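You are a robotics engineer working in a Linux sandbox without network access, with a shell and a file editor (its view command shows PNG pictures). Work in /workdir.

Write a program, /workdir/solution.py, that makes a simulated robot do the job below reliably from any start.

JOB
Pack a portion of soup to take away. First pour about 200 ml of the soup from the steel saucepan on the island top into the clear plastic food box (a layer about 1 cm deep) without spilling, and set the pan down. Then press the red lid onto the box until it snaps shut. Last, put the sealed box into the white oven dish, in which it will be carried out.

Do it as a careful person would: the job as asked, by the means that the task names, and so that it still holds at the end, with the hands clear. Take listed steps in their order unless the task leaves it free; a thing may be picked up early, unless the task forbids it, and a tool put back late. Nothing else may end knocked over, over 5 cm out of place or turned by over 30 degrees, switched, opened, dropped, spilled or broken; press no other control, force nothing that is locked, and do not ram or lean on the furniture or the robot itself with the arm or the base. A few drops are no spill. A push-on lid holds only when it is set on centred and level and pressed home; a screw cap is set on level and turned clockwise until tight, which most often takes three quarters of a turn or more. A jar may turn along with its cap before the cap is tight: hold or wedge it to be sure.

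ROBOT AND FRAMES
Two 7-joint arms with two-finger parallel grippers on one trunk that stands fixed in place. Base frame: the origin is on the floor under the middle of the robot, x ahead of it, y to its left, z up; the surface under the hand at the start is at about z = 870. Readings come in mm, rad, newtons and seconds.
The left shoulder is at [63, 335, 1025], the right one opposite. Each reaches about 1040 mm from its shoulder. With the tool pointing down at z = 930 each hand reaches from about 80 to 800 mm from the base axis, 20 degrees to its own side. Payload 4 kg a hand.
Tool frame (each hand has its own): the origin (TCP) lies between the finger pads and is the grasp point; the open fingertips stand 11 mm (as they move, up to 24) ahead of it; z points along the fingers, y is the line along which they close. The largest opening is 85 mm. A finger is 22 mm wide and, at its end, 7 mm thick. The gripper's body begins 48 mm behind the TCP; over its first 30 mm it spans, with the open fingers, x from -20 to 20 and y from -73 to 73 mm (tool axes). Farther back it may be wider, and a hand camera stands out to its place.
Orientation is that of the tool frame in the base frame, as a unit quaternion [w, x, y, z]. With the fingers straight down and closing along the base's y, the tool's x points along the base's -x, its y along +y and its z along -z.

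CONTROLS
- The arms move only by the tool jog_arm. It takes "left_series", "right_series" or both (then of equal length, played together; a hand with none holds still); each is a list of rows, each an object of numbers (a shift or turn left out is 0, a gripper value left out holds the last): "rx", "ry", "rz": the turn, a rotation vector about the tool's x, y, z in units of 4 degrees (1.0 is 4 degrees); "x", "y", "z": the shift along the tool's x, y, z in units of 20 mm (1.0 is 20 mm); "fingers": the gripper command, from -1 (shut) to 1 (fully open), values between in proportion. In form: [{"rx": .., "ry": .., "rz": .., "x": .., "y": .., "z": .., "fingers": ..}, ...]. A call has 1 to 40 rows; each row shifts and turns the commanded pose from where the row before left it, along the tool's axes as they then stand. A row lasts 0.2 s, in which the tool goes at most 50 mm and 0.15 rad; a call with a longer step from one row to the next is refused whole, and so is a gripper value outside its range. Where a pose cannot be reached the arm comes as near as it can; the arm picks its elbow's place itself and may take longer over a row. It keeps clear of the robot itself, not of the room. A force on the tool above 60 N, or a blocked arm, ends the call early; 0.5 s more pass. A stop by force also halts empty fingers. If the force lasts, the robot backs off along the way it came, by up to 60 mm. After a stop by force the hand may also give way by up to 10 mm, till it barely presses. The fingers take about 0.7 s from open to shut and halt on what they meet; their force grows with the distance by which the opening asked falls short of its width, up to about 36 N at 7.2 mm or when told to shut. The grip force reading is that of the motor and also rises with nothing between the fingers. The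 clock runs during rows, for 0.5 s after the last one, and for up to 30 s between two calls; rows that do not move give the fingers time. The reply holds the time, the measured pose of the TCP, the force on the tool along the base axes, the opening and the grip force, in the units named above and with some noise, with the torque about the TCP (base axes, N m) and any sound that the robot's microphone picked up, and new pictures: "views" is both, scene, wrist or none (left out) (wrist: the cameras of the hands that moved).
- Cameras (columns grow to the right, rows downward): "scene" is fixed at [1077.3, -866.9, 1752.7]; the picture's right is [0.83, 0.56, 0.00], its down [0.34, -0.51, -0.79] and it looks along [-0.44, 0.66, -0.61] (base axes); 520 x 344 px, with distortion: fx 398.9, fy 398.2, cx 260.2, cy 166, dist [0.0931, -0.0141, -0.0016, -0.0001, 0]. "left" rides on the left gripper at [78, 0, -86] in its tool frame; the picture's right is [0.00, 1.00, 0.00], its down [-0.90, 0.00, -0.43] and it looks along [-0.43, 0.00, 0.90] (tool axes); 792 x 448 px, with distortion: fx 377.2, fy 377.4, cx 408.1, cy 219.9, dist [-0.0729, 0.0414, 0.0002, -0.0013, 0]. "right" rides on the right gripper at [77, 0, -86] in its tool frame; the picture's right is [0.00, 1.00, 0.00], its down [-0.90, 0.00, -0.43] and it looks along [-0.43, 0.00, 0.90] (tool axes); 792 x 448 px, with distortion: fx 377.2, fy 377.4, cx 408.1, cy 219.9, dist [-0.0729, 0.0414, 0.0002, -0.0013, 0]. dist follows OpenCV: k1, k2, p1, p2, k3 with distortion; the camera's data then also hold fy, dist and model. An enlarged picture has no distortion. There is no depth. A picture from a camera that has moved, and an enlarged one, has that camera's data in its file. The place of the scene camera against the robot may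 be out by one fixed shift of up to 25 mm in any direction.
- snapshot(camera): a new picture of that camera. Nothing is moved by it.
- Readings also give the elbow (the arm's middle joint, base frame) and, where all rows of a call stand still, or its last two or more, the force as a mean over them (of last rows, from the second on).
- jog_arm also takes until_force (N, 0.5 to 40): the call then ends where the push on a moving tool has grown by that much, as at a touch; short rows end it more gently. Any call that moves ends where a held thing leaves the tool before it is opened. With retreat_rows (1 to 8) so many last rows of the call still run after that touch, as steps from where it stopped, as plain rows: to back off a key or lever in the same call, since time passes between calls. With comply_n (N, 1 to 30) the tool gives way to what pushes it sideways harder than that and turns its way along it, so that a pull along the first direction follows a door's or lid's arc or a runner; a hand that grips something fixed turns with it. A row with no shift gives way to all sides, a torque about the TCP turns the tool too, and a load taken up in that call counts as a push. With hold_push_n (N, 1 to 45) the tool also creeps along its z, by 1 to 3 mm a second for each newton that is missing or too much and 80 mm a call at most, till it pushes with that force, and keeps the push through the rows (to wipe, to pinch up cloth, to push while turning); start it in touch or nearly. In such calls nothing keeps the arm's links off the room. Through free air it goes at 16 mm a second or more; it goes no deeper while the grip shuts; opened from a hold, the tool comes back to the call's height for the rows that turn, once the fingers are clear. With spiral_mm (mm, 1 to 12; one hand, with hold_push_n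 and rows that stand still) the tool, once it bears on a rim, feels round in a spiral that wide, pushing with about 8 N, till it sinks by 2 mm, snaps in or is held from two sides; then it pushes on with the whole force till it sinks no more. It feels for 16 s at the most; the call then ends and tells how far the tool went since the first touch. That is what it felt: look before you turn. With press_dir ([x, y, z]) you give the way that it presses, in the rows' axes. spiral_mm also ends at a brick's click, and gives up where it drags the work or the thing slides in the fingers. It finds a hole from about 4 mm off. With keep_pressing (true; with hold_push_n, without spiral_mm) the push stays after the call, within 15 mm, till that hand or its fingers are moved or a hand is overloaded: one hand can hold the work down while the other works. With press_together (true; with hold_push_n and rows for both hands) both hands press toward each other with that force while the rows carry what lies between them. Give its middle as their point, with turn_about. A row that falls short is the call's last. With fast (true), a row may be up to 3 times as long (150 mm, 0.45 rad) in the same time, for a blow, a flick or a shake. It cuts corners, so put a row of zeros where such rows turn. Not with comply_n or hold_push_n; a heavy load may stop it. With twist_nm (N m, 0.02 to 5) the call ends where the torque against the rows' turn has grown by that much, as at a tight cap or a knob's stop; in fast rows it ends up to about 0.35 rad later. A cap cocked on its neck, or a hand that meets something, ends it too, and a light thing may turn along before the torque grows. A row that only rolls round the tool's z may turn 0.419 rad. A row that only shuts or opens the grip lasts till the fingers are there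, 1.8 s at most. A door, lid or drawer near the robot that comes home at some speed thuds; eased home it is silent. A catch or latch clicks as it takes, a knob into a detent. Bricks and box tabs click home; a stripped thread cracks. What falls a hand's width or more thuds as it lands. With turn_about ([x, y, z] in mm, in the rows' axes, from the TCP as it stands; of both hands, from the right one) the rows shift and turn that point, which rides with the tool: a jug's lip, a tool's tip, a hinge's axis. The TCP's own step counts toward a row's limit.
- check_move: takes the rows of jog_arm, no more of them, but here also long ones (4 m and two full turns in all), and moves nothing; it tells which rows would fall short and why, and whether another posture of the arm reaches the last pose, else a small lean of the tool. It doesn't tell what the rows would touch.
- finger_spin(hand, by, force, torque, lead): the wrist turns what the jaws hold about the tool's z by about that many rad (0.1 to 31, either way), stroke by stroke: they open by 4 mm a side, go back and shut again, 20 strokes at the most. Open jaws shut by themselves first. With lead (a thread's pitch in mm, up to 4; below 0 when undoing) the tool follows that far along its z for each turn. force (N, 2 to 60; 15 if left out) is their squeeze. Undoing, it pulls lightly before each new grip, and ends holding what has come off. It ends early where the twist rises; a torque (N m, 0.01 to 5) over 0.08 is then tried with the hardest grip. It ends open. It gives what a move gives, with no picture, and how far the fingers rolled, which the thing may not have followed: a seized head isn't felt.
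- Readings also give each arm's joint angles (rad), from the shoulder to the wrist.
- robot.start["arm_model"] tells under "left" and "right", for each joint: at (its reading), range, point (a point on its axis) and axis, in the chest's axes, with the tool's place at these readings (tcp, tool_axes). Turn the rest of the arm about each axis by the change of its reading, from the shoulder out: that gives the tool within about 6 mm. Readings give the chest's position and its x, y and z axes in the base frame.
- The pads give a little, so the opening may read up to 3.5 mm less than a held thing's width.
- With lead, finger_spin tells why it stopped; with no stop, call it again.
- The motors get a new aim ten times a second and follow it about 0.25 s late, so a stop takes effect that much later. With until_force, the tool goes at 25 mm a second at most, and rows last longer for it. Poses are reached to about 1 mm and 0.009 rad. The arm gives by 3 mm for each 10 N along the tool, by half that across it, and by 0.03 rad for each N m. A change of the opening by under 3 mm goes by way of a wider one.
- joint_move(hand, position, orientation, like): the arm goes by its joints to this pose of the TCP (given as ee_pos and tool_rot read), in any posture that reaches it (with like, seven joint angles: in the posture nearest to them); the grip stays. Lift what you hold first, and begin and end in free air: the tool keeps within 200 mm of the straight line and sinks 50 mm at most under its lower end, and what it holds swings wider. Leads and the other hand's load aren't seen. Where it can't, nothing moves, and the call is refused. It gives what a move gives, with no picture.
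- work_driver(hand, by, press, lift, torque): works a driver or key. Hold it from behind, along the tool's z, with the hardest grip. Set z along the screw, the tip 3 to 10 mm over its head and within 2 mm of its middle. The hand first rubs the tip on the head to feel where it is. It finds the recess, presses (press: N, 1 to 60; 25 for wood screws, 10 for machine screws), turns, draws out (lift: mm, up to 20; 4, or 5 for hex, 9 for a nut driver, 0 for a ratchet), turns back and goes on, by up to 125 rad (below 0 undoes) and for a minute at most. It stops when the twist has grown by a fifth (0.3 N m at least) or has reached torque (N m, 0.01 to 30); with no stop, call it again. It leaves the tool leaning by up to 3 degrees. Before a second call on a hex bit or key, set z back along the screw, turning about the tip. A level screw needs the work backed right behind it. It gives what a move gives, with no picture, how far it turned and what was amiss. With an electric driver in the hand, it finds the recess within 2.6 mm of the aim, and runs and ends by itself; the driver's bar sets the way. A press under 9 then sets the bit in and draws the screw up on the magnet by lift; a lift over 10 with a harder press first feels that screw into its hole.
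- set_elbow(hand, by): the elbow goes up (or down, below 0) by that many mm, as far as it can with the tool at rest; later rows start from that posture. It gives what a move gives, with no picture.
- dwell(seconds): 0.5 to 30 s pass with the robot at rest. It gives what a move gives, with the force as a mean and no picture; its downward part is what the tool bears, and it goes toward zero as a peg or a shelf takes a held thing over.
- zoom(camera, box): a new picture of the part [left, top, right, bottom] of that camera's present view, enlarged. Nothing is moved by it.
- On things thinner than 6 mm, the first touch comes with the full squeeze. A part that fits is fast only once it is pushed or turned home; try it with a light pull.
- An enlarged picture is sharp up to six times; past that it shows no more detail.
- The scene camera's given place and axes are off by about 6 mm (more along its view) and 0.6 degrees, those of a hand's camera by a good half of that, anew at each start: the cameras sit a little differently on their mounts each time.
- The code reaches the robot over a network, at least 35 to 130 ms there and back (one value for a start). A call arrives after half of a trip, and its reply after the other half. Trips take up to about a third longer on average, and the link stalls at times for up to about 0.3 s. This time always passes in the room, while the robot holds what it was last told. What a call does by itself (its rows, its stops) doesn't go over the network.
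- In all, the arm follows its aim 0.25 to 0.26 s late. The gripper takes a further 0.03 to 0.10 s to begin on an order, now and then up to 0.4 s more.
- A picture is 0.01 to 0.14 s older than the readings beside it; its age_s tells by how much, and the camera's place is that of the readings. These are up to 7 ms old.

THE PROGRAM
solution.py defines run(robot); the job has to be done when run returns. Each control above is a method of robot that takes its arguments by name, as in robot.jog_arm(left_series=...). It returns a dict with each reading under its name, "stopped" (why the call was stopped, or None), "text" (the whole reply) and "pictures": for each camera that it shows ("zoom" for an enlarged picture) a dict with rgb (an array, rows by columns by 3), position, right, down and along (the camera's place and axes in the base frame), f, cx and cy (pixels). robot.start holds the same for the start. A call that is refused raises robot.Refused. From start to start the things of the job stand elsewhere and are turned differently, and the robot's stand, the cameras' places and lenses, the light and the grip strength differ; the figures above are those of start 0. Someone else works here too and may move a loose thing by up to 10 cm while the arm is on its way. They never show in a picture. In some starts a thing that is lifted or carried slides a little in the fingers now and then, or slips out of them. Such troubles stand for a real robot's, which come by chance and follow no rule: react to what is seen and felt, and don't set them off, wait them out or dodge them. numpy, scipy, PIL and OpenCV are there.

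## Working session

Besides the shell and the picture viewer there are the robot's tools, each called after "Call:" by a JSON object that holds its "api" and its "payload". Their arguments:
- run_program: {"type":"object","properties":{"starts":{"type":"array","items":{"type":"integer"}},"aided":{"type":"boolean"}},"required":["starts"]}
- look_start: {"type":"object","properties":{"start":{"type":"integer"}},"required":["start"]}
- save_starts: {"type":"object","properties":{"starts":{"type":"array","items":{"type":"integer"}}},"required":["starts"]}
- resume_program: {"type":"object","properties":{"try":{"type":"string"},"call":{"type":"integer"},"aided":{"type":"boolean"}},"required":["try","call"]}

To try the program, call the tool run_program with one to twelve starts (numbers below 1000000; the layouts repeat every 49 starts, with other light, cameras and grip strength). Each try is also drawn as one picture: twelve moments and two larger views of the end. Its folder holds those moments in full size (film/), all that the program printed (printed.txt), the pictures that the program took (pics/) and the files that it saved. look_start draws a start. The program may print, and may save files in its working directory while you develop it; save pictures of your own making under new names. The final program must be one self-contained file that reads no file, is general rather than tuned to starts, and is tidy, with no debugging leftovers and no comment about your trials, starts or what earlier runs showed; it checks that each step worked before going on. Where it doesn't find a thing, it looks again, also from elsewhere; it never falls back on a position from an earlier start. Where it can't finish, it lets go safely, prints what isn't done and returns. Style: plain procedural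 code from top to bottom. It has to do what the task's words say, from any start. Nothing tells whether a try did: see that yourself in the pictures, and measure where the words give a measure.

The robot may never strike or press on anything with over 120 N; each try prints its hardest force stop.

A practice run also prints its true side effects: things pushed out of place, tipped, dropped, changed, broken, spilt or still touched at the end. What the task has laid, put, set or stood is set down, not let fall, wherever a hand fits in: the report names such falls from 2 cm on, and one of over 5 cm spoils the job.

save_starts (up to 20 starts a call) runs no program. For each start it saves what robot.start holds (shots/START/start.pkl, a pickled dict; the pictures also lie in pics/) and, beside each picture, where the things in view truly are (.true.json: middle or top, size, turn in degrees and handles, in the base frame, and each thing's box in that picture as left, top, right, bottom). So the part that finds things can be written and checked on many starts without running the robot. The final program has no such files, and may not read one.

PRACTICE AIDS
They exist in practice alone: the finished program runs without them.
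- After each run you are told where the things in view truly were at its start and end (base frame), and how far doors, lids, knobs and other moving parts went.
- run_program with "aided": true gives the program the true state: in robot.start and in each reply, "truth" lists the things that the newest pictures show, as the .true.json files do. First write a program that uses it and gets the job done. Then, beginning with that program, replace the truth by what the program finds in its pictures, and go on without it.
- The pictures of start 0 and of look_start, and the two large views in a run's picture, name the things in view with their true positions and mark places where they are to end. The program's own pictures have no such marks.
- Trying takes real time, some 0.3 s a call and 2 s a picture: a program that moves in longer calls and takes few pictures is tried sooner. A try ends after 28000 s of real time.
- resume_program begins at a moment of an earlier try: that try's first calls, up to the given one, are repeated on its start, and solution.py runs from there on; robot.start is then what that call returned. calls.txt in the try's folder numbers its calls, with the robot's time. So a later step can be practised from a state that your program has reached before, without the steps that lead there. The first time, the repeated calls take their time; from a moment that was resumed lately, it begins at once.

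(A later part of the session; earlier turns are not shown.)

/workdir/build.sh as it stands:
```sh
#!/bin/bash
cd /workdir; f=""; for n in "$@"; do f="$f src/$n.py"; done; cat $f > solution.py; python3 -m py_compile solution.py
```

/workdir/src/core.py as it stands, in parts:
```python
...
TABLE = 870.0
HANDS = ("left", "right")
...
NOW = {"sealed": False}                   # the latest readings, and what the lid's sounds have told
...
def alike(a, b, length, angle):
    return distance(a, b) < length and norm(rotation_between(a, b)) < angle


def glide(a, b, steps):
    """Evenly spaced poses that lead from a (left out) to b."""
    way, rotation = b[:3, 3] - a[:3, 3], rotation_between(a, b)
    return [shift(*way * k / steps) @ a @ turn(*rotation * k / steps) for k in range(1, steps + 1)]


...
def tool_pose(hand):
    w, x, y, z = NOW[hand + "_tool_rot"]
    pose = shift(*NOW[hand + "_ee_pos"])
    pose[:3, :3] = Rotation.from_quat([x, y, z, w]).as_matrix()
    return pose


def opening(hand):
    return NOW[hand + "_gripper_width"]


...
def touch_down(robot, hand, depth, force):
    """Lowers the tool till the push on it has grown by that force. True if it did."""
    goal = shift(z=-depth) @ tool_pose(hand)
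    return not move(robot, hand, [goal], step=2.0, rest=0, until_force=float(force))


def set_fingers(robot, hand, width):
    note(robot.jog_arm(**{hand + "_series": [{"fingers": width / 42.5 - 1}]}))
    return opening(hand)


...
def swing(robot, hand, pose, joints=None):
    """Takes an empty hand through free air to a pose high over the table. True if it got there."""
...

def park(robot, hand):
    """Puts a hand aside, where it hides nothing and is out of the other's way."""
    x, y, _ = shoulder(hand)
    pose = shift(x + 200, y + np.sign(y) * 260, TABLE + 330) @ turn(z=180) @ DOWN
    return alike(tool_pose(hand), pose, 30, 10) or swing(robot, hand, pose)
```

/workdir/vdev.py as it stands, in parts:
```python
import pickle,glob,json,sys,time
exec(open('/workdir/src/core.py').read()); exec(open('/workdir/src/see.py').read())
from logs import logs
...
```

```bash
cd /workdir; cat runs/039_start0/printed.txt | cut -c1-170; ls runs/039_start0 | head -80
```

```text
18s   view right az 30 station (80, 400) cost 0.04
18s     cand box s 0.45 q 0.09 [ 262.7 -357.7  870. ]
18s     cand box s 0.35 q 0.08 [ 412.6 -413.1  870. ]
18s     cand box s 0.33 q 0.09 [ 394.2 -424.7  870. ]
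24s   view right az 30 station (80, 400) cost 0.04
24s     cand box s 0.90 q 0.56 [517.2 -10.2 870. ]
24s     cand box s 0.51 q 0.11 [364.8  56.7 870. ]
24s     cand box s 0.45 q 0.04 [362.1  73.6 870. ]
24s found box [517.2 -10.2 870. ] 92 #3 err [1.9 4.7 0. ] rot [ 0.   0.  -0.4]
33s   view right az 0 station (80, 400) cost 0.00
33s     cand pan s 0.88 q 0.33 [ 537.9 -381.5  870. ]
33s found pan [ 537.9 -381.5  870. ] 45 #5 err [ 3.6  3.2 -0.5] rot [ 0.   0.  -1.4]
33s plan right heading 105 pan yaw 45 [-0.2  0.2  0.8  1.8 -0.9  1.4  2. ]
46s   view left az 0 station (45, 460) cost 0.00
47s     measured pan q 0.67
47s   measure pan #6 err [-0.7  4.6 -0.5] rot [0.  0.  0.9]
49s     measured pan q 0.67
49s   measure pan #7 err [-1.8  4.  -0.5] rot [0.  0.  0.6]
54s pan touched at -3.2
55s     held pan q 0.38
55s    hold pan change [-0.9  2.1 -1.3] [0. 0. 0.] #8 err [-2.7  4.7 -1.8] rot [0.  0.  0.6]
59s     held pan q 0.34
59s    hold pan change [ 0.4 -1.   2.7] [ 0.  -0.7 -0.4] #9 err [-1.5  4.7  2.4] rot [ 0.1 -1.5  0.4]
68s     held pan q 0.35
68s    hold pan change [ 0.7 -3.5  2.4] [-0.  -0.6 -0.4] #10 err [-0.3 -0.6  4.2] rot [-0.1 -1.7 -0.6]
68s     measured box q 0.26
68s   measure box #11 err [-4.   2.3  0. ] rot [ 0.   0.  -0.7]
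80s     held pan q 0.36
80s    hold pan change [ 1.3 -3.7  2.8] [ 0.  -0.7 -0.5] #12 err [-0.6 -1.7  3.7] rot [ 0.5 -1.6 -1.1]
84s     held pan q 0.30
84s    hold pan change [ 1.2 -3.3  3. ] [ 0.  -0.8 -0.2] #13 err [-0.4 -0.5  5.2] rot [ 0.4 -2.  -0.8]
84s    tilt 33.0 poured -0.02
86s     held pan q 0.29
86s    hold pan change [ 1.5 -4.2  5.8] [ 0.  -1.5 -0.6] #14 err [ 0.8 -1.6  8.2] rot [ 0.1 -2.9 -0.7]
86s    tilt 34.5 poured 0.07
89s     held pan q 0.25
89s    hold pan change [ 0.2 -2.6 -0.7] [-0.   0.2 -0.4] #15 err [-0.9  0.7  1. ] rot [ 0.3 -0.9 -0.7]
89s    tilt 36.0 poured -0.01
91s     held pan q 0.28
91s    hold pan change [ 0.5 -3.   1.9] [-0.  -0.5 -0.2] #16 err [-0.4 -0.7  3.7] rot [ 0.8 -1.6 -0.9]
91s    tilt 37.5 poured 0.16
94s     held pan q 0.27
94s    hold pan change [ 0.2 -1.9  0.8] [ 0.  -0.2 -0.3] #17 err [-1.4 -0.2  2.3] rot [ 0.4 -1.3 -1.1]
94s    tilt 39.0 poured 0.47
96s     held pan q 0.29
96s    hold pan change [ 0.6 -2.3  1.5] [ 0.  -0.4  0.1] #18 err [-0.7  0.2  3.6] rot [ 1.  -1.6 -0.7]
96s    tilt 40.3 poured 0.70
99s     held pan q 0.27
99s    hold pan change [-0.1 -1.8  1.1] [ 0.  -0.3 -0.3] #19 err [-0.4  1.   3.7] rot [-0.3 -1.8 -0.3]
99s    tilt 41.4 poured 0.82
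102s     held pan q 0.26
102s    hold pan change [ 0.9 -2.3  1.9] [-0.  -0.5 -0.4] #20 err [-0.4  0.2  3. ] rot [ 0.4 -1.4 -0.8]
102s    tilt 42.3 poured 1.31
104s     held pan q 0.26
104s    hold pan change [ 1.3 -2.2  3.5] [-0.  -0.9 -0.5] #21 err [-0.8  0.6  4.8] rot [ 1.1 -1.9 -1.3]
104s    tilt 42.7 poured 1.08
106s     held pan q 0.26
106s    hold pan change [ 0.6 -1.6  2.3] [ 0.  -0.6 -0.6] #22 err [-0.1  1.1  4.9] rot [-0.2 -2.1 -0.7]
106s    tilt 43.4 poured 1.50
109s     held pan q 0.25
109s    hold pan change [ 1.  -2.3  3.2] [-0.  -0.8 -0.4] #23 err [-0.7 -0.   4.3] rot [ 1.4 -1.6 -1.4]
109s    tilt 43.7 poured 1.72
111s     held pan q 0.24
111s    hold pan change [ 0.6 -2.2  2. ] [ 0.  -0.5 -0.3] #24 err [-0.4 -0.6  3.2] rot [ 0.9 -1.5 -1.3]
111s    tilt 43.9 poured 1.63
114s     held pan q 0.25
114s    hold pan change [ 0.8 -1.9  2.2] [ 0.  -0.6 -0.4] #25 err [-0.8  0.5  4.1] rot [ 0.8 -1.6 -1.1]
114s    tilt 44.1 poured 1.69
116s     held pan q 0.25
116s    hold pan change [ 0.5 -2.1  2.3] [-0.  -0.6 -0.3] #26 err [-1.  -0.2  3.7] rot [ 0.6 -1.5 -1.2]
116s    tilt 44.3 poured 1.78
119s     held pan q 0.25
119s    hold pan change [ 1.3 -2.3  3.8] [-0.  -1.  -0.5] #27 err [-0.1 -0.1  4.9] rot [ 1.1 -1.9 -1.3]
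119s    tilt 44.5 poured 1.64
121s     held pan q 0.25
121s    hold pan change [ 0.8 -1.8  2.6] [ 0.  -0.7 -0.3] #28 err [-0.6  0.6  3.3] rot [ 0.1 -1.5 -0.5]
121s    tilt 44.7 poured 1.85
124s     held pan q 0.25
124s    hold pan change [ 0.6 -1.9  2.5] [ 0.  -0.6 -0.3] #29 err [0.1 0.7 4.3] rot [ 0.3 -1.9 -0.7]
124s    tilt 44.9 poured 1.75
126s     held pan q 0.23
126s    hold pan change [ 1.1 -1.5  3.2] [-0.  -0.8 -0.5] #30 err [-0.1  0.6  4. ] rot [ 1.3 -1.7 -1.6]
126s    tilt 45.1 poured 1.89
129s     held pan q 0.23
129s    hold pan change [ 1.1 -1.7  2.5] [ 0.  -0.6 -0.3] #31 err [-1.1  0.3  3.4] rot [ 0.3 -1.4 -0.7]
129s    tilt 45.3 poured 1.82
131s     held pan q 0.23
131s    hold pan change [ 1.  -1.7  2.3] [ 0.  -0.6 -0.3] #32 err [-0.7  0.6  2.7] rot [ 0.3 -1.4 -0.7]
131s    tilt 45.5 poured 2.05
135s     held pan q 0.34
135s    hold pan change [ 1.4 -4.5  4.1] [-0.  -1.1 -0.7] #33 err [-0.3 -3.2  4.8] rot [ 0.9 -1.8 -1.8]
143s     held pan q 0.34
143s    hold pan change [ 1.1 -3.   2.5] [ 0.  -0.7 -0.3] #34 err [-0.1 -1.9  3.5] rot [ 0.2 -1.6 -1.1]
143s dosed 1.93
150s     held pan q 0.26
150s    hold pan change [ 3.2 -3.6 10.4] [ 0.  -2.7 -0.6] #35 err [ 1.  -3.7 10.9] rot [ 0.3 -3.4 -1.8]
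151s     held pan q 0.27
151s    hold pan change [ 0.1 -0.6  1.3] [ 0.  -0.3 -0.1] #36 err [ 1.5 -3.7 12.2] rot [ 0.6 -3.9 -1.8]
155s     held pan q 0.32
155s    hold pan change [ -8.7  -0.7 -22.3] [ 0.   6.  -0.1] #37 err [ -6.9  -4.5 -12.6] rot [ 0.3  2.9 -1.8]
157s     held pan q 0.30
157s    hold pan change [ 0.  -0.9 -1.5] [ 0.   0.4 -0.1] #38 err [ -6.8  -5.9 -14. ] rot [-0.3  3.  -2. ]
182s   view left az 0 station (80, 400) cost 0.00
182s     cand lid s 0.90 q 0.81 [394.7 265.7 876.9]
182s     cand lid s 0.56 q 0.51 [385.  247.3 922.3]
182s     cand lid s 0.56 q 0.51 [384.8 285.3 924.3]
182s found lid [394.7 265.7 876.9] -0 #40 err [ 4.3 -4.3  2.1] rot [ 0.1  0.5 -0. ]
193s   view right az 0 station (80, 400) cost 0.00
193s     cand box s 0.92 q 0.60 [518.1  -8.5 870. ]
193s     cand box s 0.42 q 0.11 [264.7 -19.6 870. ]
193s     cand box s 0.36 q 0.14 [358.9 -18.8 870. ]
193s found box [518.1  -8.5 870. ] 92 #41 err [3.7 3.7 0. ] rot [ 0.   0.  -0.3]
193s lid plan left [-0.1  0.  -0.1  1.8  0.   1.3  0. ]
205s     measured lid q 0.82
205s   measure lid #42 err [ 5.1 -2.6 -0.1] rot [-0.4  1.1 -0.4]
207s     measured lid q 0.80
207s   measure lid #43 err [ 5.4 -2.2  0.3] rot [ 0.6  0.8 -0. ]
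214s pinch at -1.9
227s   view right az -100 station (45, 460) cost 0.32
227s     measured box q 0.31
227s   measure box #44 err [-4.6  5.3  0. ] rot [ 0.   0.  -0.1]
231s     held lid q 0.74
231s    hold lid change [-0.8  3.7 -0. ] [ 0.   0.7 -0.1] #45 err [1.8 4.7 0.6] rot [ 4.5  5.1 -0. ]
238s lid height 52.9 tcp 959.6
264s HEARD snap
264s press from 959.1
267s pressed to 958.7 F [-0.8, -2.3, 13.2]
278s   view right az 0 station (80, 400) cost 0.00
278s     cand lid s 0.62 q 0.58 [511.2  -1.4 876. ]
278s     cand lid s 0.62 q 0.57 [512.6 -43.5 878.4]
278s     cand lid s 0.89 q 0.83 [504.9 -28.2 922.2]
278s found lid [504.9 -28.2 922.2] 92 #46 err [ 3.9  2.9 -0.3] rot [-0.2 -0.8  0. ]
293s   view left az 0 station (80, 400) cost 0.00
293s     cand dish s 0.76 q 0.06 [753.7 649.7 870. ]
293s     cand dish s 0.38 q 0.07 [800.1 611.3 870. ]
293s     cand dish s 0.37 q 0.05 [799.9 663.1 870. ]
298s   view left az 0 station (65, 400) cost 0.15
298s     cand dish s 0.89 q 0.41 [915.   27.8 870. ]
298s     cand dish s 0.68 q 0.30 [897.5   6.  870. ]
298s     cand dish s 0.61 q 0.26 [929.7  45.8 870. ]
298s found dish [915.   27.8 870. ] 51 #49 err [ 1.3 -6.7  0. ] rot [ 0.   0.  -0.1]
298s arrange box [0. 0.] twist 60
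298s slide lid left grasp 0
308s     measured lid q 0.81
308s   measure lid #50 err [-2.5  0.9 -2.3] rot [-0.8  1.6 -0.7]
315s pinch at 1.6
322s slid w 12.0 F [-1.2, 1.6, -1.6] None
335s   view right az 0 station (80, 400) cost 0.00
335s     cand lid s 0.63 q 0.58 [493.  -14.6 877.5]
335s     cand lid s 0.63 q 0.58 [530.3 -35.  875.6]
335s     cand lid s 0.51 q 0.43 [511.2 -34.6 897.9]
335s     cand lid s 0.90 q 0.84 [504.6 -29.7 922.5]
335s found lid [504.6 -29.7 922.5] 151 #51 err [ 4.2 -2.6 -0. ] rot [0.  0.1 0.2]
347s   view left az 0 station (65, 400) cost 0.15
347s     cand dish s 0.85 q 0.35 [912.6  25.3 870. ]
347s     cand dish s 0.68 q 0.06 [900.3  41.1 870. ]
347s     cand dish s 0.60 q 0.25 [930.2  47.1 870. ]
347s found dish [912.6  25.3 870. ] 51 #52 err [-2.2 -6.4  0. ] rot [0. 0. 0.]
347s pack plan left goal [ 0. -2.] 0 [-0.2  1.  -0.8  0.9 -0.4  1.7  0.2]
355s     measured lid q 0.82
355s   measure lid #53 err [ 2.1 -6.5 -2. ] rot [-1.2 -0.1  0.6]
358s     measured lid q 0.73
358s   measure lid #54 err [ 2.7 -4.5  0.1] rot [-0.2 -0.6  1.8]
366s clamped 20.3
371s     held lid q 0.73
371s    hold lid change [ 4.8 -2.   2.1] [-1.  -0.3  0.8] #55 err [5.8 0.9 1.5] rot [-0.8 -0.2  0.8]
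371s box weight 3.70 w 20.3 [0.28, -0.16, -0.02] sag [-1.  -0.3  0.8]
379s     held lid q 0.72
379s    hold lid change [-0.5 -0.8  0.1] [0.1 0.2 0.1] #56 err [ 5.6 -0.5  1.2] rot [0.2 0.4 1. ]
379s carried True None w 20.3
390s box touched at 1.9 stopped in row 40 (left hand): the force on the tool changed by as much as was asked; the commanded pose now lies on the row's line, as far along 
394s hand on rim
399s released F [2.5, -2.9, 1.7] None
405s   view left az 0 station (65, 400) cost 0.15
405s     cand lid s 0.61 q 0.56 [958.7  21.  879.5]
405s     cand lid s 0.60 q 0.56 [926.8 -13.5 884.5]
405s     cand lid s 0.57 q 0.42 [926.8  -3.1 871.4]
405s     cand lid s 0.90 q 0.86 [919.8  12.1 929.2]
405s found lid [919.8  12.1 929.2] 50 #57 err [-0.6 -6.8  0.7] rot [-0.3  0.2 -0.1]
410s   view left az 0 station (65, 400) cost 0.15
410s     cand dish s 0.88 q 0.32 [915.1  28.3 870. ]
410s     cand dish s 0.71 q 0.22 [897.5   6.4 870. ]
410s     cand dish s 0.71 q 0.22 [927.2  43.  870. ]
410s found dish [915.1  28.3 870. ] 51 #58 err [ 1.7 -6.5  0. ] rot [0. 0. 0.]
410s in dish [ -9.6 -13.8  59.2] [-0.3  0.2 -1.2]
cpu 65.096109704
calls.txt
film
film.png
log001.pkl
log002.pkl
log003.pkl
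log004.pkl
log005.pkl
log006.pkl
log007.pkl
log008.pkl
log009.pkl
log010.pkl
log011.pkl
log012.pkl
log013.pkl
log014.pkl
log015.pkl
log016.pkl
log017.pkl
log018.pkl
log019.pkl
log020.pkl
log021.pkl
log022.pkl
log023.pkl
log024.pkl
log025.pkl
log026.pkl
log027.pkl
log028.pkl
log029.pkl
log030.pkl
log031.pkl
log032.pkl
log033.pkl
log034.pkl
log035.pkl
log036.pkl
log037.pkl
log038.pkl
log039.pkl
log040.pkl
log041.pkl
log042.pkl
log043.pkl
log044.pkl
log045.pkl
log046.pkl
log047.pkl
log048.pkl
log049.pkl
log050.pkl
log051.pkl
log052.pkl
log053.pkl
log054.pkl
log055.pkl
log056.pkl
log057.pkl
log058.pkl
pics
printed.txt
solution.py
```

```bash
cd /workdir; cat runs/039_start2/printed.txt | cut -c1-170
```

```text
21s   view right az 0 station (80, 400) cost 0.00
21s     cand box s 0.81 q 0.53 [ 355.4 -114.4  870. ]
21s     cand box s 0.58 q 0.16 [345.2  44.6 870. ]
21s     cand box s 0.56 q 0.09 [121.3  63.3 870. ]
21s found box [ 355.4 -114.4  870. ] 5 #2 err [ 2.2 -1.6  0. ] rot [ 0.   0.  -0.7]
30s   view right az 30 station (80, 400) cost 0.04
30s     cand pan s 0.83 q 0.55 [ 481.9 -568.1  870. ]
30s found pan [ 481.9 -568.1  870. ] -3 #4 err [ 2.  -1.1 -0.5] rot [ 0.   0.  -0.6]
30s plan right heading 97 pan yaw -3 [-0.1 -0.2  0.9  2.1 -0.6  0.8  1.3]
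44s   view left az 0 station (45, 460) cost 0.00
45s     measured pan q 0.58
45s   measure pan #5 err [-0.6 -1.5 -0.5] rot [0.  0.  0.6]
47s     measured pan q 0.46
47s   measure pan #6 err [-0.4 -2.6 -0.5] rot [ 0.  0. -0.]
51s pan touched at -2.7
53s     held pan q 0.34
53s    hold pan change [-0.6 -0.  -1.8] [-0. -0. -0.] #7 err [-0.1 -3.  -2.3] rot [-0. -0. -1.]
56s     held pan q 0.34
56s    hold pan change [-15.6  -0.4 -33. ] [-0.   8.9 -0. ] #8 err [-0.3 -2.6  0.1] rot [-0.2 -1.  -0.3]
59s     held pan q 0.35
59s    hold pan change [-0.4 -1.1 -2. ] [-0.   0.5 -0. ] #9 err [-0.2 -2.8 -1.5] rot [ 0.2 -0.5 -0.3]
72s     held pan q 0.50
72s    hold pan change [-0.8 -2.4 -4.6] [-0.   1.2 -0.6] #10 err [-1.5 -4.4 -3.2] rot [-0.2 -0.  -0.7]
72s     measured box q 0.33
72s   measure box #11 err [-0.3 -1.4  0. ] rot [ 0.   0.  -0.5]
84s     held pan q 0.49
84s    hold pan change [-0.8 -2.4 -4.4] [-0.   1.2 -0.4] #12 err [-0.8 -4.1 -2.5] rot [-0.1 -0.3 -0.6]
86s     held pan q 0.46
86s    hold pan change [-1.1 -2.7 -4.6] [-0.   1.2 -0.3] #13 err [-1.  -3.6 -3. ] rot [-0.   0.  -0.1]
86s    tilt 33.0 poured -0.07
89s     held pan q 0.45
89s    hold pan change [-1.5 -2.6 -5.2] [ 0.   1.4 -0.5] #14 err [-1.6 -4.4 -3.2] rot [ 0.1 -0.1 -0.6]
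89s    tilt 34.5 poured 0.08
91s     held pan q 0.45
91s    hold pan change [-1.2 -2.5 -5.2] [ 0.   1.4 -0.5] #15 err [-1.9 -4.1 -3.6] rot [ 0.5 -0.  -0.8]
91s    tilt 36.0 poured 0.07
93s     held pan q 0.45
93s    hold pan change [-1.4 -2.7 -5.3] [-0.   1.4 -0.4] #16 err [-1.1 -5.1 -4. ] rot [-0.2  0.1 -0.6]
93s    tilt 37.5 poured -0.05
96s     held pan q 0.45
96s    hold pan change [-1.2 -2.5 -4.8] [ 0.   1.3 -0.4] #17 err [-1.8 -4.2 -3.3] rot [ 0.2 -0.1 -0.8]
96s    tilt 39.0 poured 0.04
98s     held pan q 0.45
98s    hold pan change [-1.5 -2.7 -5.6] [ 0.   1.5 -0.5] #18 err [-2.4 -4.8 -5.4] rot [ 1.   0.7 -1.1]
98s    tilt 40.5 poured 0.62
100s     held pan q 0.44
100s    hold pan change [-1.6 -2.8 -5.5] [-0.   1.4 -0.5] #19 err [-1.8 -4.1 -3.7] rot [-0.2  0.1 -0.4]
100s    tilt 41.6 poured 1.11
103s     held pan q 0.43
103s    hold pan change [-1.3 -3.1 -5.1] [ 0.   1.3 -0.6] #20 err [-1.7 -5.2 -4. ] rot [ 0.6  0.1 -1.3]
103s    tilt 42.3 poured 1.06
105s     held pan q 0.42
105s    hold pan change [-1.3 -2.6 -5.4] [-0.   1.4 -0.5] #21 err [-1.6 -5.1 -3.5] rot [ 0.2  0.1 -0.9]
105s    tilt 43.0 poured 1.33
108s     held pan q 0.41
108s    hold pan change [-1.2 -2.7 -5.3] [-0.   1.4 -0.4] #22 err [-1.1 -3.6 -3.1] rot [ 0.3 -0.2 -0.4]
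108s    tilt 43.4 poured 1.22
110s     held pan q 0.41
110s    hold pan change [-1.2 -2.6 -5.6] [ 0.   1.5 -0.5] #23 err [-1.7 -3.9 -3.7] rot [ 0.2  0.1 -0.6]
110s    tilt 44.0 poured 1.65
112s     held pan q 0.40
112s    hold pan change [-0.9 -2.6 -5.2] [ 0.   1.4 -0.4] #24 err [-1.1 -5.1 -3.3] rot [ 0.6 -0.1 -1. ]
112s    tilt 44.2 poured 1.59
114s     held pan q 0.41
114s    hold pan change [-0.9 -3.  -5.2] [ 0.   1.4 -0.5] #25 err [-1.7 -5.  -4.3] rot [ 0.   0.3 -0.8]
114s    tilt 44.4 poured 1.63
117s     held pan q 0.40
117s    hold pan change [-1.2 -2.9 -5.6] [-0.   1.5 -0.5] #26 err [-1.6 -3.7 -4.4] rot [ 0.7  0.3 -0.6]
117s    tilt 44.6 poured 1.83
119s     held pan q 0.40
119s    hold pan change [-1.2 -2.8 -5.5] [ 0.   1.4 -0.4] #27 err [-1.8 -5.4 -4.7] rot [ 0.2  0.3 -1. ]
119s    tilt 44.8 poured 1.87
122s     held pan q 0.40
122s    hold pan change [-1.3 -2.7 -5.4] [ 0.   1.4 -0.4] #28 err [-1.1 -4.3 -4.1] rot [ 0.6  0.2 -0.8]
122s    tilt 45.0 poured 1.88
124s     held pan q 0.40
124s    hold pan change [-1.1 -2.9 -5.3] [ 0.   1.4 -0.5] #29 err [-1.4 -5.3 -3.7] rot [ 0.6  0.1 -1.1]
124s    tilt 45.2 poured 1.85
126s     held pan q 0.40
126s    hold pan change [-1.  -2.6 -5.5] [-0.   1.4 -0.5] #30 err [-1.3 -4.8 -3.7] rot [ 0.5  0.1 -1. ]
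126s    tilt 45.4 poured 1.95
130s     held pan q 0.47
130s    hold pan change [-1.5 -2.3 -6.3] [ 0.   1.6 -0.4] #31 err [-2.2 -3.1 -4.8] rot [ 0.   0.6 -0.3]
139s     held pan q 0.46
139s    hold pan change [-1.4 -2.2 -5.8] [-0.   1.5 -0.4] #32 err [-1.8 -3.9 -3.8] rot [ 0.2  0.2 -0.5]
139s dosed 2.03
150s     held pan q 0.34
150s    hold pan change [ 1.  -0.5 -2.4] [-0.   0.6 -0.1] #33 err [ 0.8 -2.3  0.1] rot [ 0.3 -1.  -0.4]
153s     held pan q 0.33
153s    hold pan change [-0.2 -0.9 -3.8] [-0.   1.   0.1] #34 err [-0.3 -2.8 -2.3] rot [-0.4 -0.4 -0. ]
184s   view left az 0 station (80, 400) cost 0.00
184s     cand lid s 0.88 q 0.79 [336.9 269.8 877.1]
184s     cand lid s 0.55 q 0.51 [328.1 257.3 923.1]
184s     cand lid s 0.55 q 0.50 [328.2 294.7 923.5]
184s found lid [336.9 269.8 877.1] -0 #36 err [-3.4 -0.2  2.8] rot [ 0.9  1.1 -0.3]
194s   view right az 0 station (80, 400) cost 0.00
194s     cand box s 0.84 q 0.55 [ 355.4 -115.2  870. ]
194s     cand box s 0.59 q 0.13 [344.3  43.5 870. ]
194s     cand box s 0.58 q 0.11 [134.2  44.7 870. ]
194s found box [ 355.4 -115.2  870. ] 5 #37 err [ 2.2 -2.5  0. ] rot [ 0.   0.  -0.7]
194s lid plan right [ 0.9  0.7 -0.5  0.8  0.4  1.6 -1.3]
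206s     measured lid q 0.85
206s   measure lid #38 err [-0.7  2.9 -2.5] rot [ 0.6 -0.3  0.2]
208s     measured lid q 0.80
208s   measure lid #39 err [-0.7  2.6 -3.8] rot [ 0.7 -0.3  0. ]
214s pinch at 2.5
228s   view left az 0 station (45, 460) cost 0.00
228s     measured box q 0.34
228s   measure box #40 err [-0.2 -7.4  0. ] rot [ 0.  0. -0.]
232s     held lid q 0.85
232s    hold lid change [ 0.7 -3.3  1.3] [-1.2  0.8 -0.1] #41 err [-0.4 -2.4  1.6] rot [3.1 5.2 0. ]
240s lid height 52.6 tcp 959.7
256s HEARD snap
256s press from 959.0
258s pressed to 958.8 F [-3.2, -1.4, 12.8]
265s   view right az 0 station (80, 400) cost 0.00
265s     cand lid s 0.63 q 0.59 [ 400.2 -114.3  873.5]
265s     cand lid s 0.63 q 0.58 [ 357.1 -118.6  872.2]
265s     cand lid s 0.90 q 0.84 [ 370.7 -120.9  920.7]
265s found lid [ 370.7 -120.9  920.7] 6 #42 err [ 3.6 -1.2 -1.8] rot [-0.2 -0.5 -0.4]
279s   view left az 0 station (80, 400) cost 0.00
279s     cand dish s 0.78 q 0.46 [746.3  97.8 870. ]
279s     cand dish s 0.66 q 0.27 [721.5 102.8 870. ]
279s     cand dish s 0.39 q 0.14 [720.6  63.8 870. ]
279s found dish [746.3  97.8 870. ] 169 #44 err [ 3.7 -0.1  0. ] rot [ 0.   0.  -0.1]
279s pack plan right goal [ 0. -2.] -0 [-0.6  0.4 -0.1  1.9 -0.8  1.6  0.8]
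291s     measured lid q 0.76
291s   measure lid #45 err [ 0.2 -2.4 -3.8] rot [ 0.3 -0.6 -0.3]
293s     measured lid q 0.69
293s   measure lid #46 err [ 1.8 -3.8 -5.1] rot [ 0.2  0.3 -1.4]
302s clamped 19.9
306s     held lid q 0.65
306s    hold lid change [-3.3 -2.2 -1.9] [ 0.2  0.2 -0.8] #47 err [ 0.1 -0.4 -2.5] rot [ 0.4  0.5 -1. ]
306s box weight 3.70 w 19.9 [-0.32, -0.02, -0.02] sag [ 0.2  0.2 -0.8]
315s     held lid q 0.73
315s    hold lid change [ 0.3 -1.3 -0.8] [-0.3  0.1 -0.1] #48 err [ 0.4 -1.8 -3. ] rot [-0.4  0.3 -1.4]
315s carried True None w 20.3
327s box touched at -3.6 stopped in row 4 (right hand): the force on the tool changed by as much as was asked; the commanded pose now lies on the row's line, as far along
330s hand on rim
334s released F [0.5, 2.9, 3.6] None
344s   view left az 0 station (80, 400) cost 0.00
344s     cand lid s 0.63 q 0.60 [775.9  99.5 884.2]
344s     cand lid s 0.61 q 0.58 [733.3 106.9 886. ]
344s     cand lid s 0.55 q 0.47 [743.1 100.4 907.9]
344s     cand lid s 0.89 q 0.85 [745.6 105.7 929.6]
344s found lid [745.6 105.7 929.6] 170 #49 err [ 2.5 -0.2  1.1] rot [-0.1 -0.4  0. ]
348s   view left az 0 station (80, 400) cost 0.00
348s     cand dish s 0.85 q 0.53 [746.7  98.  870. ]
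348s     cand dish s 0.75 q 0.35 [721.8 102.9 870. ]
348s     cand dish s 0.52 q 0.39 [793.1  88.8 870. ]
348s found dish [746.7  98.  870. ] 169 #50 err [ 3.5 -0.4  0. ] rot [ 0.   0.  -0.1]
348s in dish [ 2.5 -7.3 59.6] [-0.1 -0.4  1.2]
cpu 49.34920953
```

View /workdir/runs/039_start0/film.png

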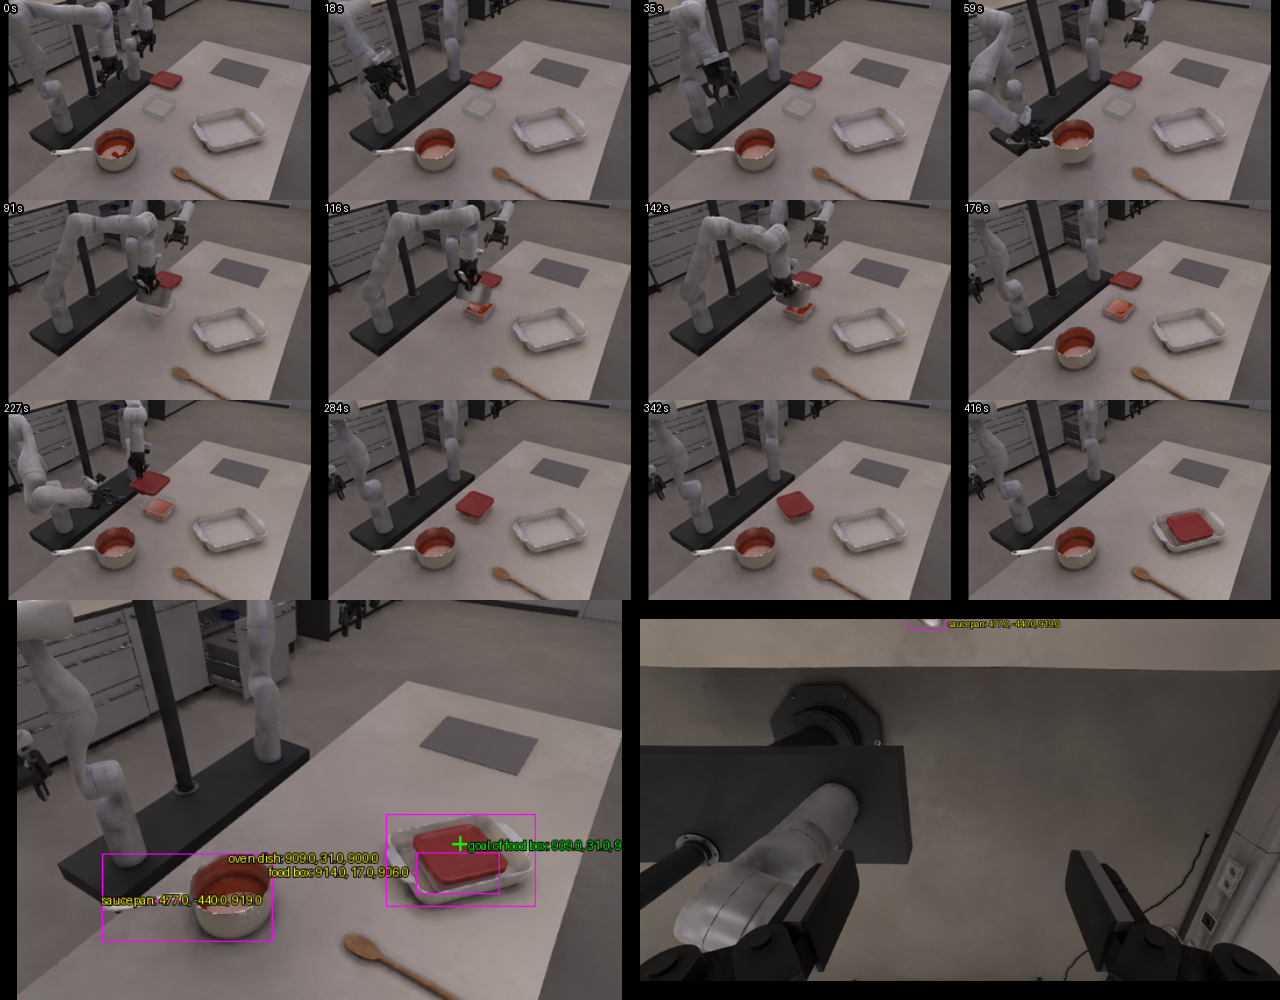

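View /workdir/runs/039_start2/film.png

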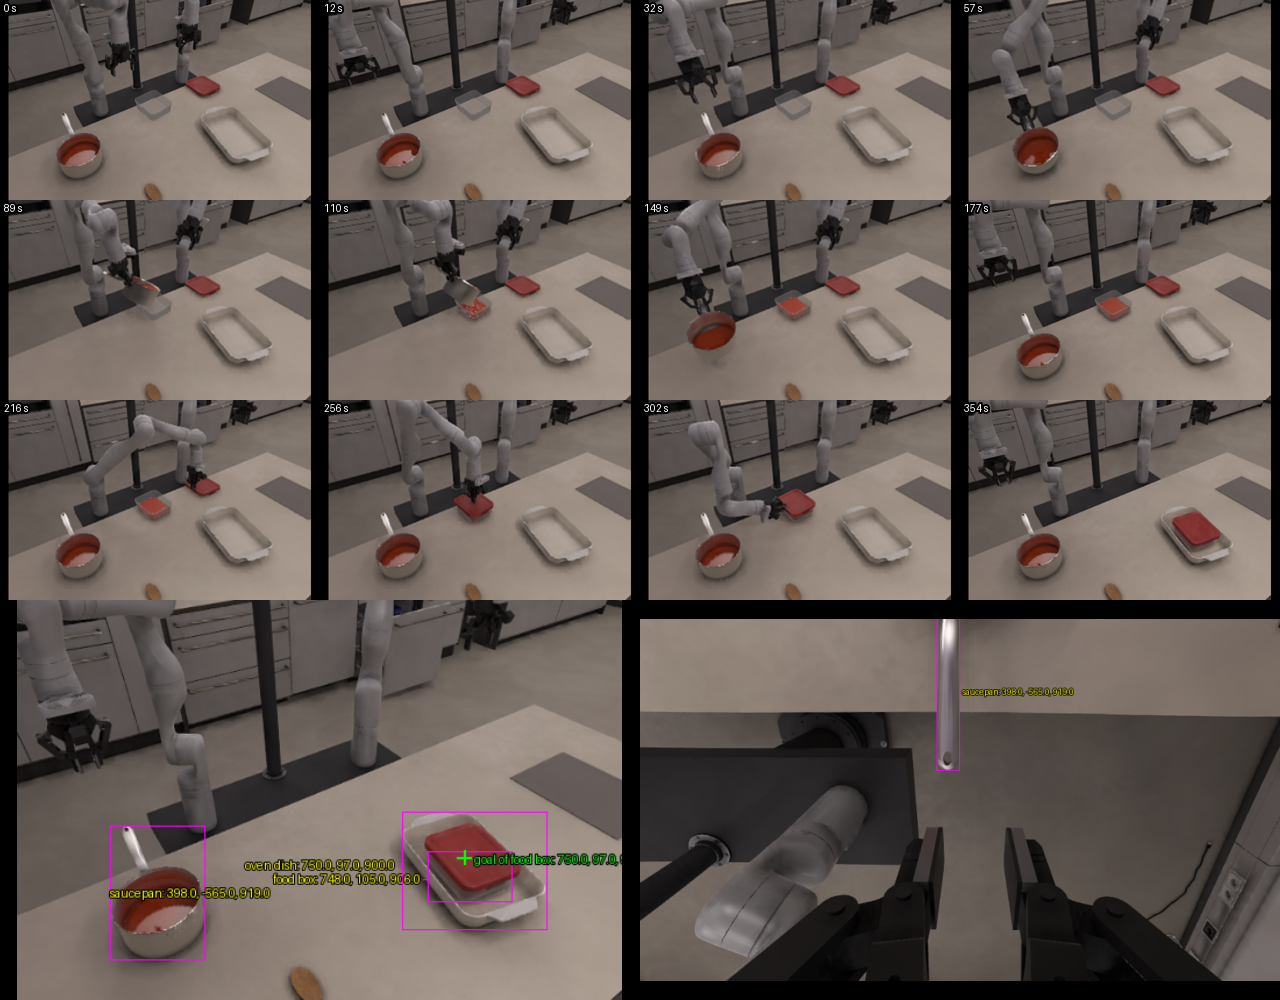

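```bash
cd /workdir; grep -r "refused" runs/*/printed.txt | cut -c1-260 | head -30; grep -rn "joint_move" runs/038_start16/calls.txt | cut -c1-330 | head -20
```

```text
runs/006_start0/printed.txt:refused it found no way there; nothing moved
runs/038_start16/printed.txt:32s refused right it found no way there; nothing moved
runs/038_start16/printed.txt:32s refused right it found no way there; nothing moved
runs/038_start16/printed.txt:32s refused right it found no way there; nothing moved
runs/038_start21/printed.txt:208s refused right it found no way there; nothing moved
runs/038_start21/printed.txt:234s refused left it found no way there; nothing moved
runs/038_start21/printed.txt:240s refused right it found no way there; nothing moved
runs/038_start21/printed.txt:265s refused left it found no way there; nothing moved
runs/038_start21/printed.txt:272s refused right it found no way there; nothing moved
runs/038_start21/printed.txt:296s refused left it found no way there; nothing moved
runs/038_start21/printed.txt:303s refused right it found no way there; nothing moved
runs/038_start21/printed.txt:328s refused left it found no way there; nothing moved
runs/038_start21/printed.txt:335s refused right it found no way there; nothing moved
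runs/038_start21/printed.txt:360s refused left it found no way there; nothing moved
runs/038_start21/printed.txt:367s refused right it found no way there; nothing moved
runs/038_start25/printed.txt:63s refused left it found no way there; nothing moved
runs/038_start25/printed.txt:63s refused left it found no way there; nothing moved
1:1 11.4 s joint_move
2:2 16.1 s joint_move
5:5 19.9 s joint_move
7:7 22.8 s joint_move
10:10 27.2 s joint_move
12:12 31.1 s joint_move
```

```bash
cd /workdir; grep -n -B4 -A2 "refused" runs/038_start21/printed.txt | cut -c1-200 | head -50; grep -n -B4 -A3 "refused" runs/038_start16/printed.txt runs/038_start25/printed.txt | cut -c1-200 | head -50; cat plantest.py
```

```text
7-117s    rel pitch 40.8 w 20.5 g 22.7
8-168s    rel pitch 34.9 w 20.4 g 23.0
9-174s dosed {'poured': 5.910000000000001, 'full': 11.97}
10-196s lid plan right [ 0.9  0.9 -0.2  0.4  0.2  1.8 -1. ]
11:208s refused right it found no way there; nothing moved
12-228s lid plan right [ 0.9  0.9 -0.2  0.4  0.2  1.8 -1. ]
13:234s refused left it found no way there; nothing moved
14:240s refused right it found no way there; nothing moved
15-260s lid plan right [ 0.9  0.9 -0.2  0.4  0.2  1.8 -1. ]
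16:265s refused left it found no way there; nothing moved
17:272s refused right it found no way there; nothing moved
18-291s lid plan right [ 0.9  0.9 -0.2  0.4  0.2  1.8 -1. ]
19:296s refused left it found no way there; nothing moved
20:303s refused right it found no way there; nothing moved
21-322s lid plan right [ 0.9  0.9 -0.2  0.4  0.2  1.8 -1. ]
22:328s refused left it found no way there; nothing moved
23:335s refused right it found no way there; nothing moved
24-355s lid plan right [ 0.9  0.9 -0.2  0.4  0.2  1.8 -1. ]
25:360s refused left it found no way there; nothing moved
26:367s refused right it found no way there; nothing moved
27-Not done: sealing the box, putting the box into the dish (the lid did not snap shut).
runs/038_start16/printed.txt-1-27s plan left heading 84 pan yaw 24 [ 0.5  0.3 -0.   1.7  0.7  0.9 -1.4]
runs/038_start16/printed.txt:2:32s refused right it found no way there; nothing moved
runs/038_start16/printed.txt:3:32s refused right it found no way there; nothing moved
runs/038_start16/printed.txt:4:32s refused right it found no way there; nothing moved
runs/038_start16/printed.txt-5-Not done: pouring the soup, sealing the box, putting the box into the dish (the box cannot be watched).
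--
runs/038_start25/printed.txt-1-26s twist pan by 80
runs/038_start25/printed.txt-2-26s slide pan right grasp 8
runs/038_start25/printed.txt-3-46s slid w 9.9 F [1.3, -0.8, 3.4] None
runs/038_start25/printed.txt-4-57s plan right heading -59 pan yaw -99 [-0.   0.4  0.1  1.5  0.7  1.3 -1.8]
runs/038_start25/printed.txt:5:63s refused left it found no way there; nothing moved
runs/038_start25/printed.txt:6:63s refused left it found no way there; nothing moved
runs/038_start25/printed.txt-7-Not done: pouring the soup, sealing the box, putting the box into the dish (the box cannot be watched).
import sys,time,json,pickle
exec(open('solution.py').read())
what=sys.argv[1]
def find(r,n): return SEEN[n]
def DBG(s):
    global out; out+=s+'; '
def slide(robot,name,pose,goal,grasps):
    paths = [[shift(z=130) @ pose @ grasp] + [way @ grasp for way in [pose, *glide(pose, goal, 6)]] for grasp in grasps]
    f=best_path(HANDS, paths, np.zeros(len(paths)))
    DBG('SLIDE IMPOSSIBLE' if f is None else f[0][0]); SEEN[name]=goal
def swing(*a): return True
def set_fingers(*a): pass
for i in (list(map(int,sys.argv[2:])) or range(49)):
    s=pickle.load(open(f'shots/{i}/start.pkl','rb')); note(s)
    for hand in HANDS: MOUNTS[hand] = inv(tool_pose(hand)) @ camera_pose(s["pictures"][hand])
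    for t in json.load(open(f'shots/{i}/pics/000_scene.true.json'))['things']: TRUTH[t['name']]=t
    for n in ('pan','box','lid','dish'): SEEN[n]=true_pose(n)
    FOOTING[:]=[SEEN[n][:2,3] for n in SEEN]
    t0=time.time(); out=f'{i} '
    try:
        for k in range(4):
            p=plan_pour(SEEN['pan'],SEEN['box'],[0])
            if p: break
            arrange_for_pouring(None,SEEN['pan'],SEEN['box'])
        out+=f'pour {p[0][0]} {wrap(p[2]):.0f} '
        watch(None,OTHER[p[0]],SEEN['box'],p[2],pour_path(SEEN['pan'],SEEN['box'],p[2]))
        p=plan_lid(SEEN['lid'],SEEN['box']); out+=f'| lid {p[0][0]} {np.degrees(np.arccos(-p[3][2,2])):.0f} '
        watch(None,OTHER[p[0]],p[2],yaw_of(p[2])-90,[p[2]@shift(z=52)@STANDBY@p[3],p[2]@shift(z=52)@p[3]])
        SEEN['lid']=SEEN['box']@shift(z=52); dish=SEEN['dish']
        for k in range(4):
            p=plan_packing([SEEN['lid']],dish,0.1)
            if p: break
            arrange_for_packing(None,SEEN['lid'],dish)
        out+=f"| pack {p[0][0]} {wrap(yaw_of(p[1])-90):.0f}>{wrap(yaw_of(p[2])-90):.0f} {'AB'[round(yaw_of(inv(dish)@p[2])/90)%2]}"
    except RuntimeError as e: out+='FAIL '+str(e)
    print(out.replace('  view ','').replace('station ',''),f'({time.time()-t0:.0f})',flush=True)
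```

```bash
cd /workdir; python3 - <<'E'
import re
c=open('src/core.py').read()
c=c.replace('''def park(robot, hand):''','''def travel(robot, hand, pose, joints=None):
    """Swings a hand to a pose, if need be with a stop halfway, high up and well ahead of the trunk."""
    if swing(robot, hand, pose, joints):
        return True
    halfway = glide(tool_pose(hand), pose, 2)[0]
    halfway[:3, 3] = max(halfway[0, 3], 480), halfway[1, 3], TABLE + 350
    return swing(robot, hand, halfway) and swing(robot, hand, pose, joints)


def let_go(robot, hand):
    """Sets down whatever a hand still holds, and opens the fingers."""
    if NOW[hand + "_finger_force"] > 5 and opening(hand) > 3:
        touch_down(robot, hand, 70, 2) or touch_down(robot, hand, 70, 2)
        set_fingers(robot, hand, min(opening(hand) + 25, 85))


def park(robot, hand):''')
c=c.replace("return alike(tool_pose(hand), pose, 30, 10) or swing(robot, hand, pose)","return alike(tool_pose(hand), pose, 30, 10) or travel(robot, hand, pose)")
c=c.replace("        touch_down(robot, hand, 70, 2) or touch_down(robot, hand, 70, 2)\n","        touch_down(robot, hand, tool_pose(hand)[2, 3] - TABLE - 25, 2)\n")
open('src/core.py','w').write(c)
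j=open('src/job.py').read()
j=j.replace('''    set_fingers(robot, hand, width)
    return swing(robot, hand, pose, joints)''','''    set_fingers(robot, hand, width)
    return travel(robot, hand, pose, joints)''')
j=j.replace('''            break
    for hand in HANDS:
        park(robot, hand)''','''            break
    for hand in HANDS:
        let_go(robot, hand)
        park(robot, hand)''')
open('src/job.py','w').write(j)
E
./build.sh core see job aid; grep -n "let_go\|travel" solution.py
```

```text
244:def travel(robot, hand, pose, joints=None):
253:def let_go(robot, hand):
264:    return alike(tool_pose(hand), pose, 30, 10) or travel(robot, hand, pose)
579:    return travel(robot, hand, pose, joints)
1118:        let_go(robot, hand)
```

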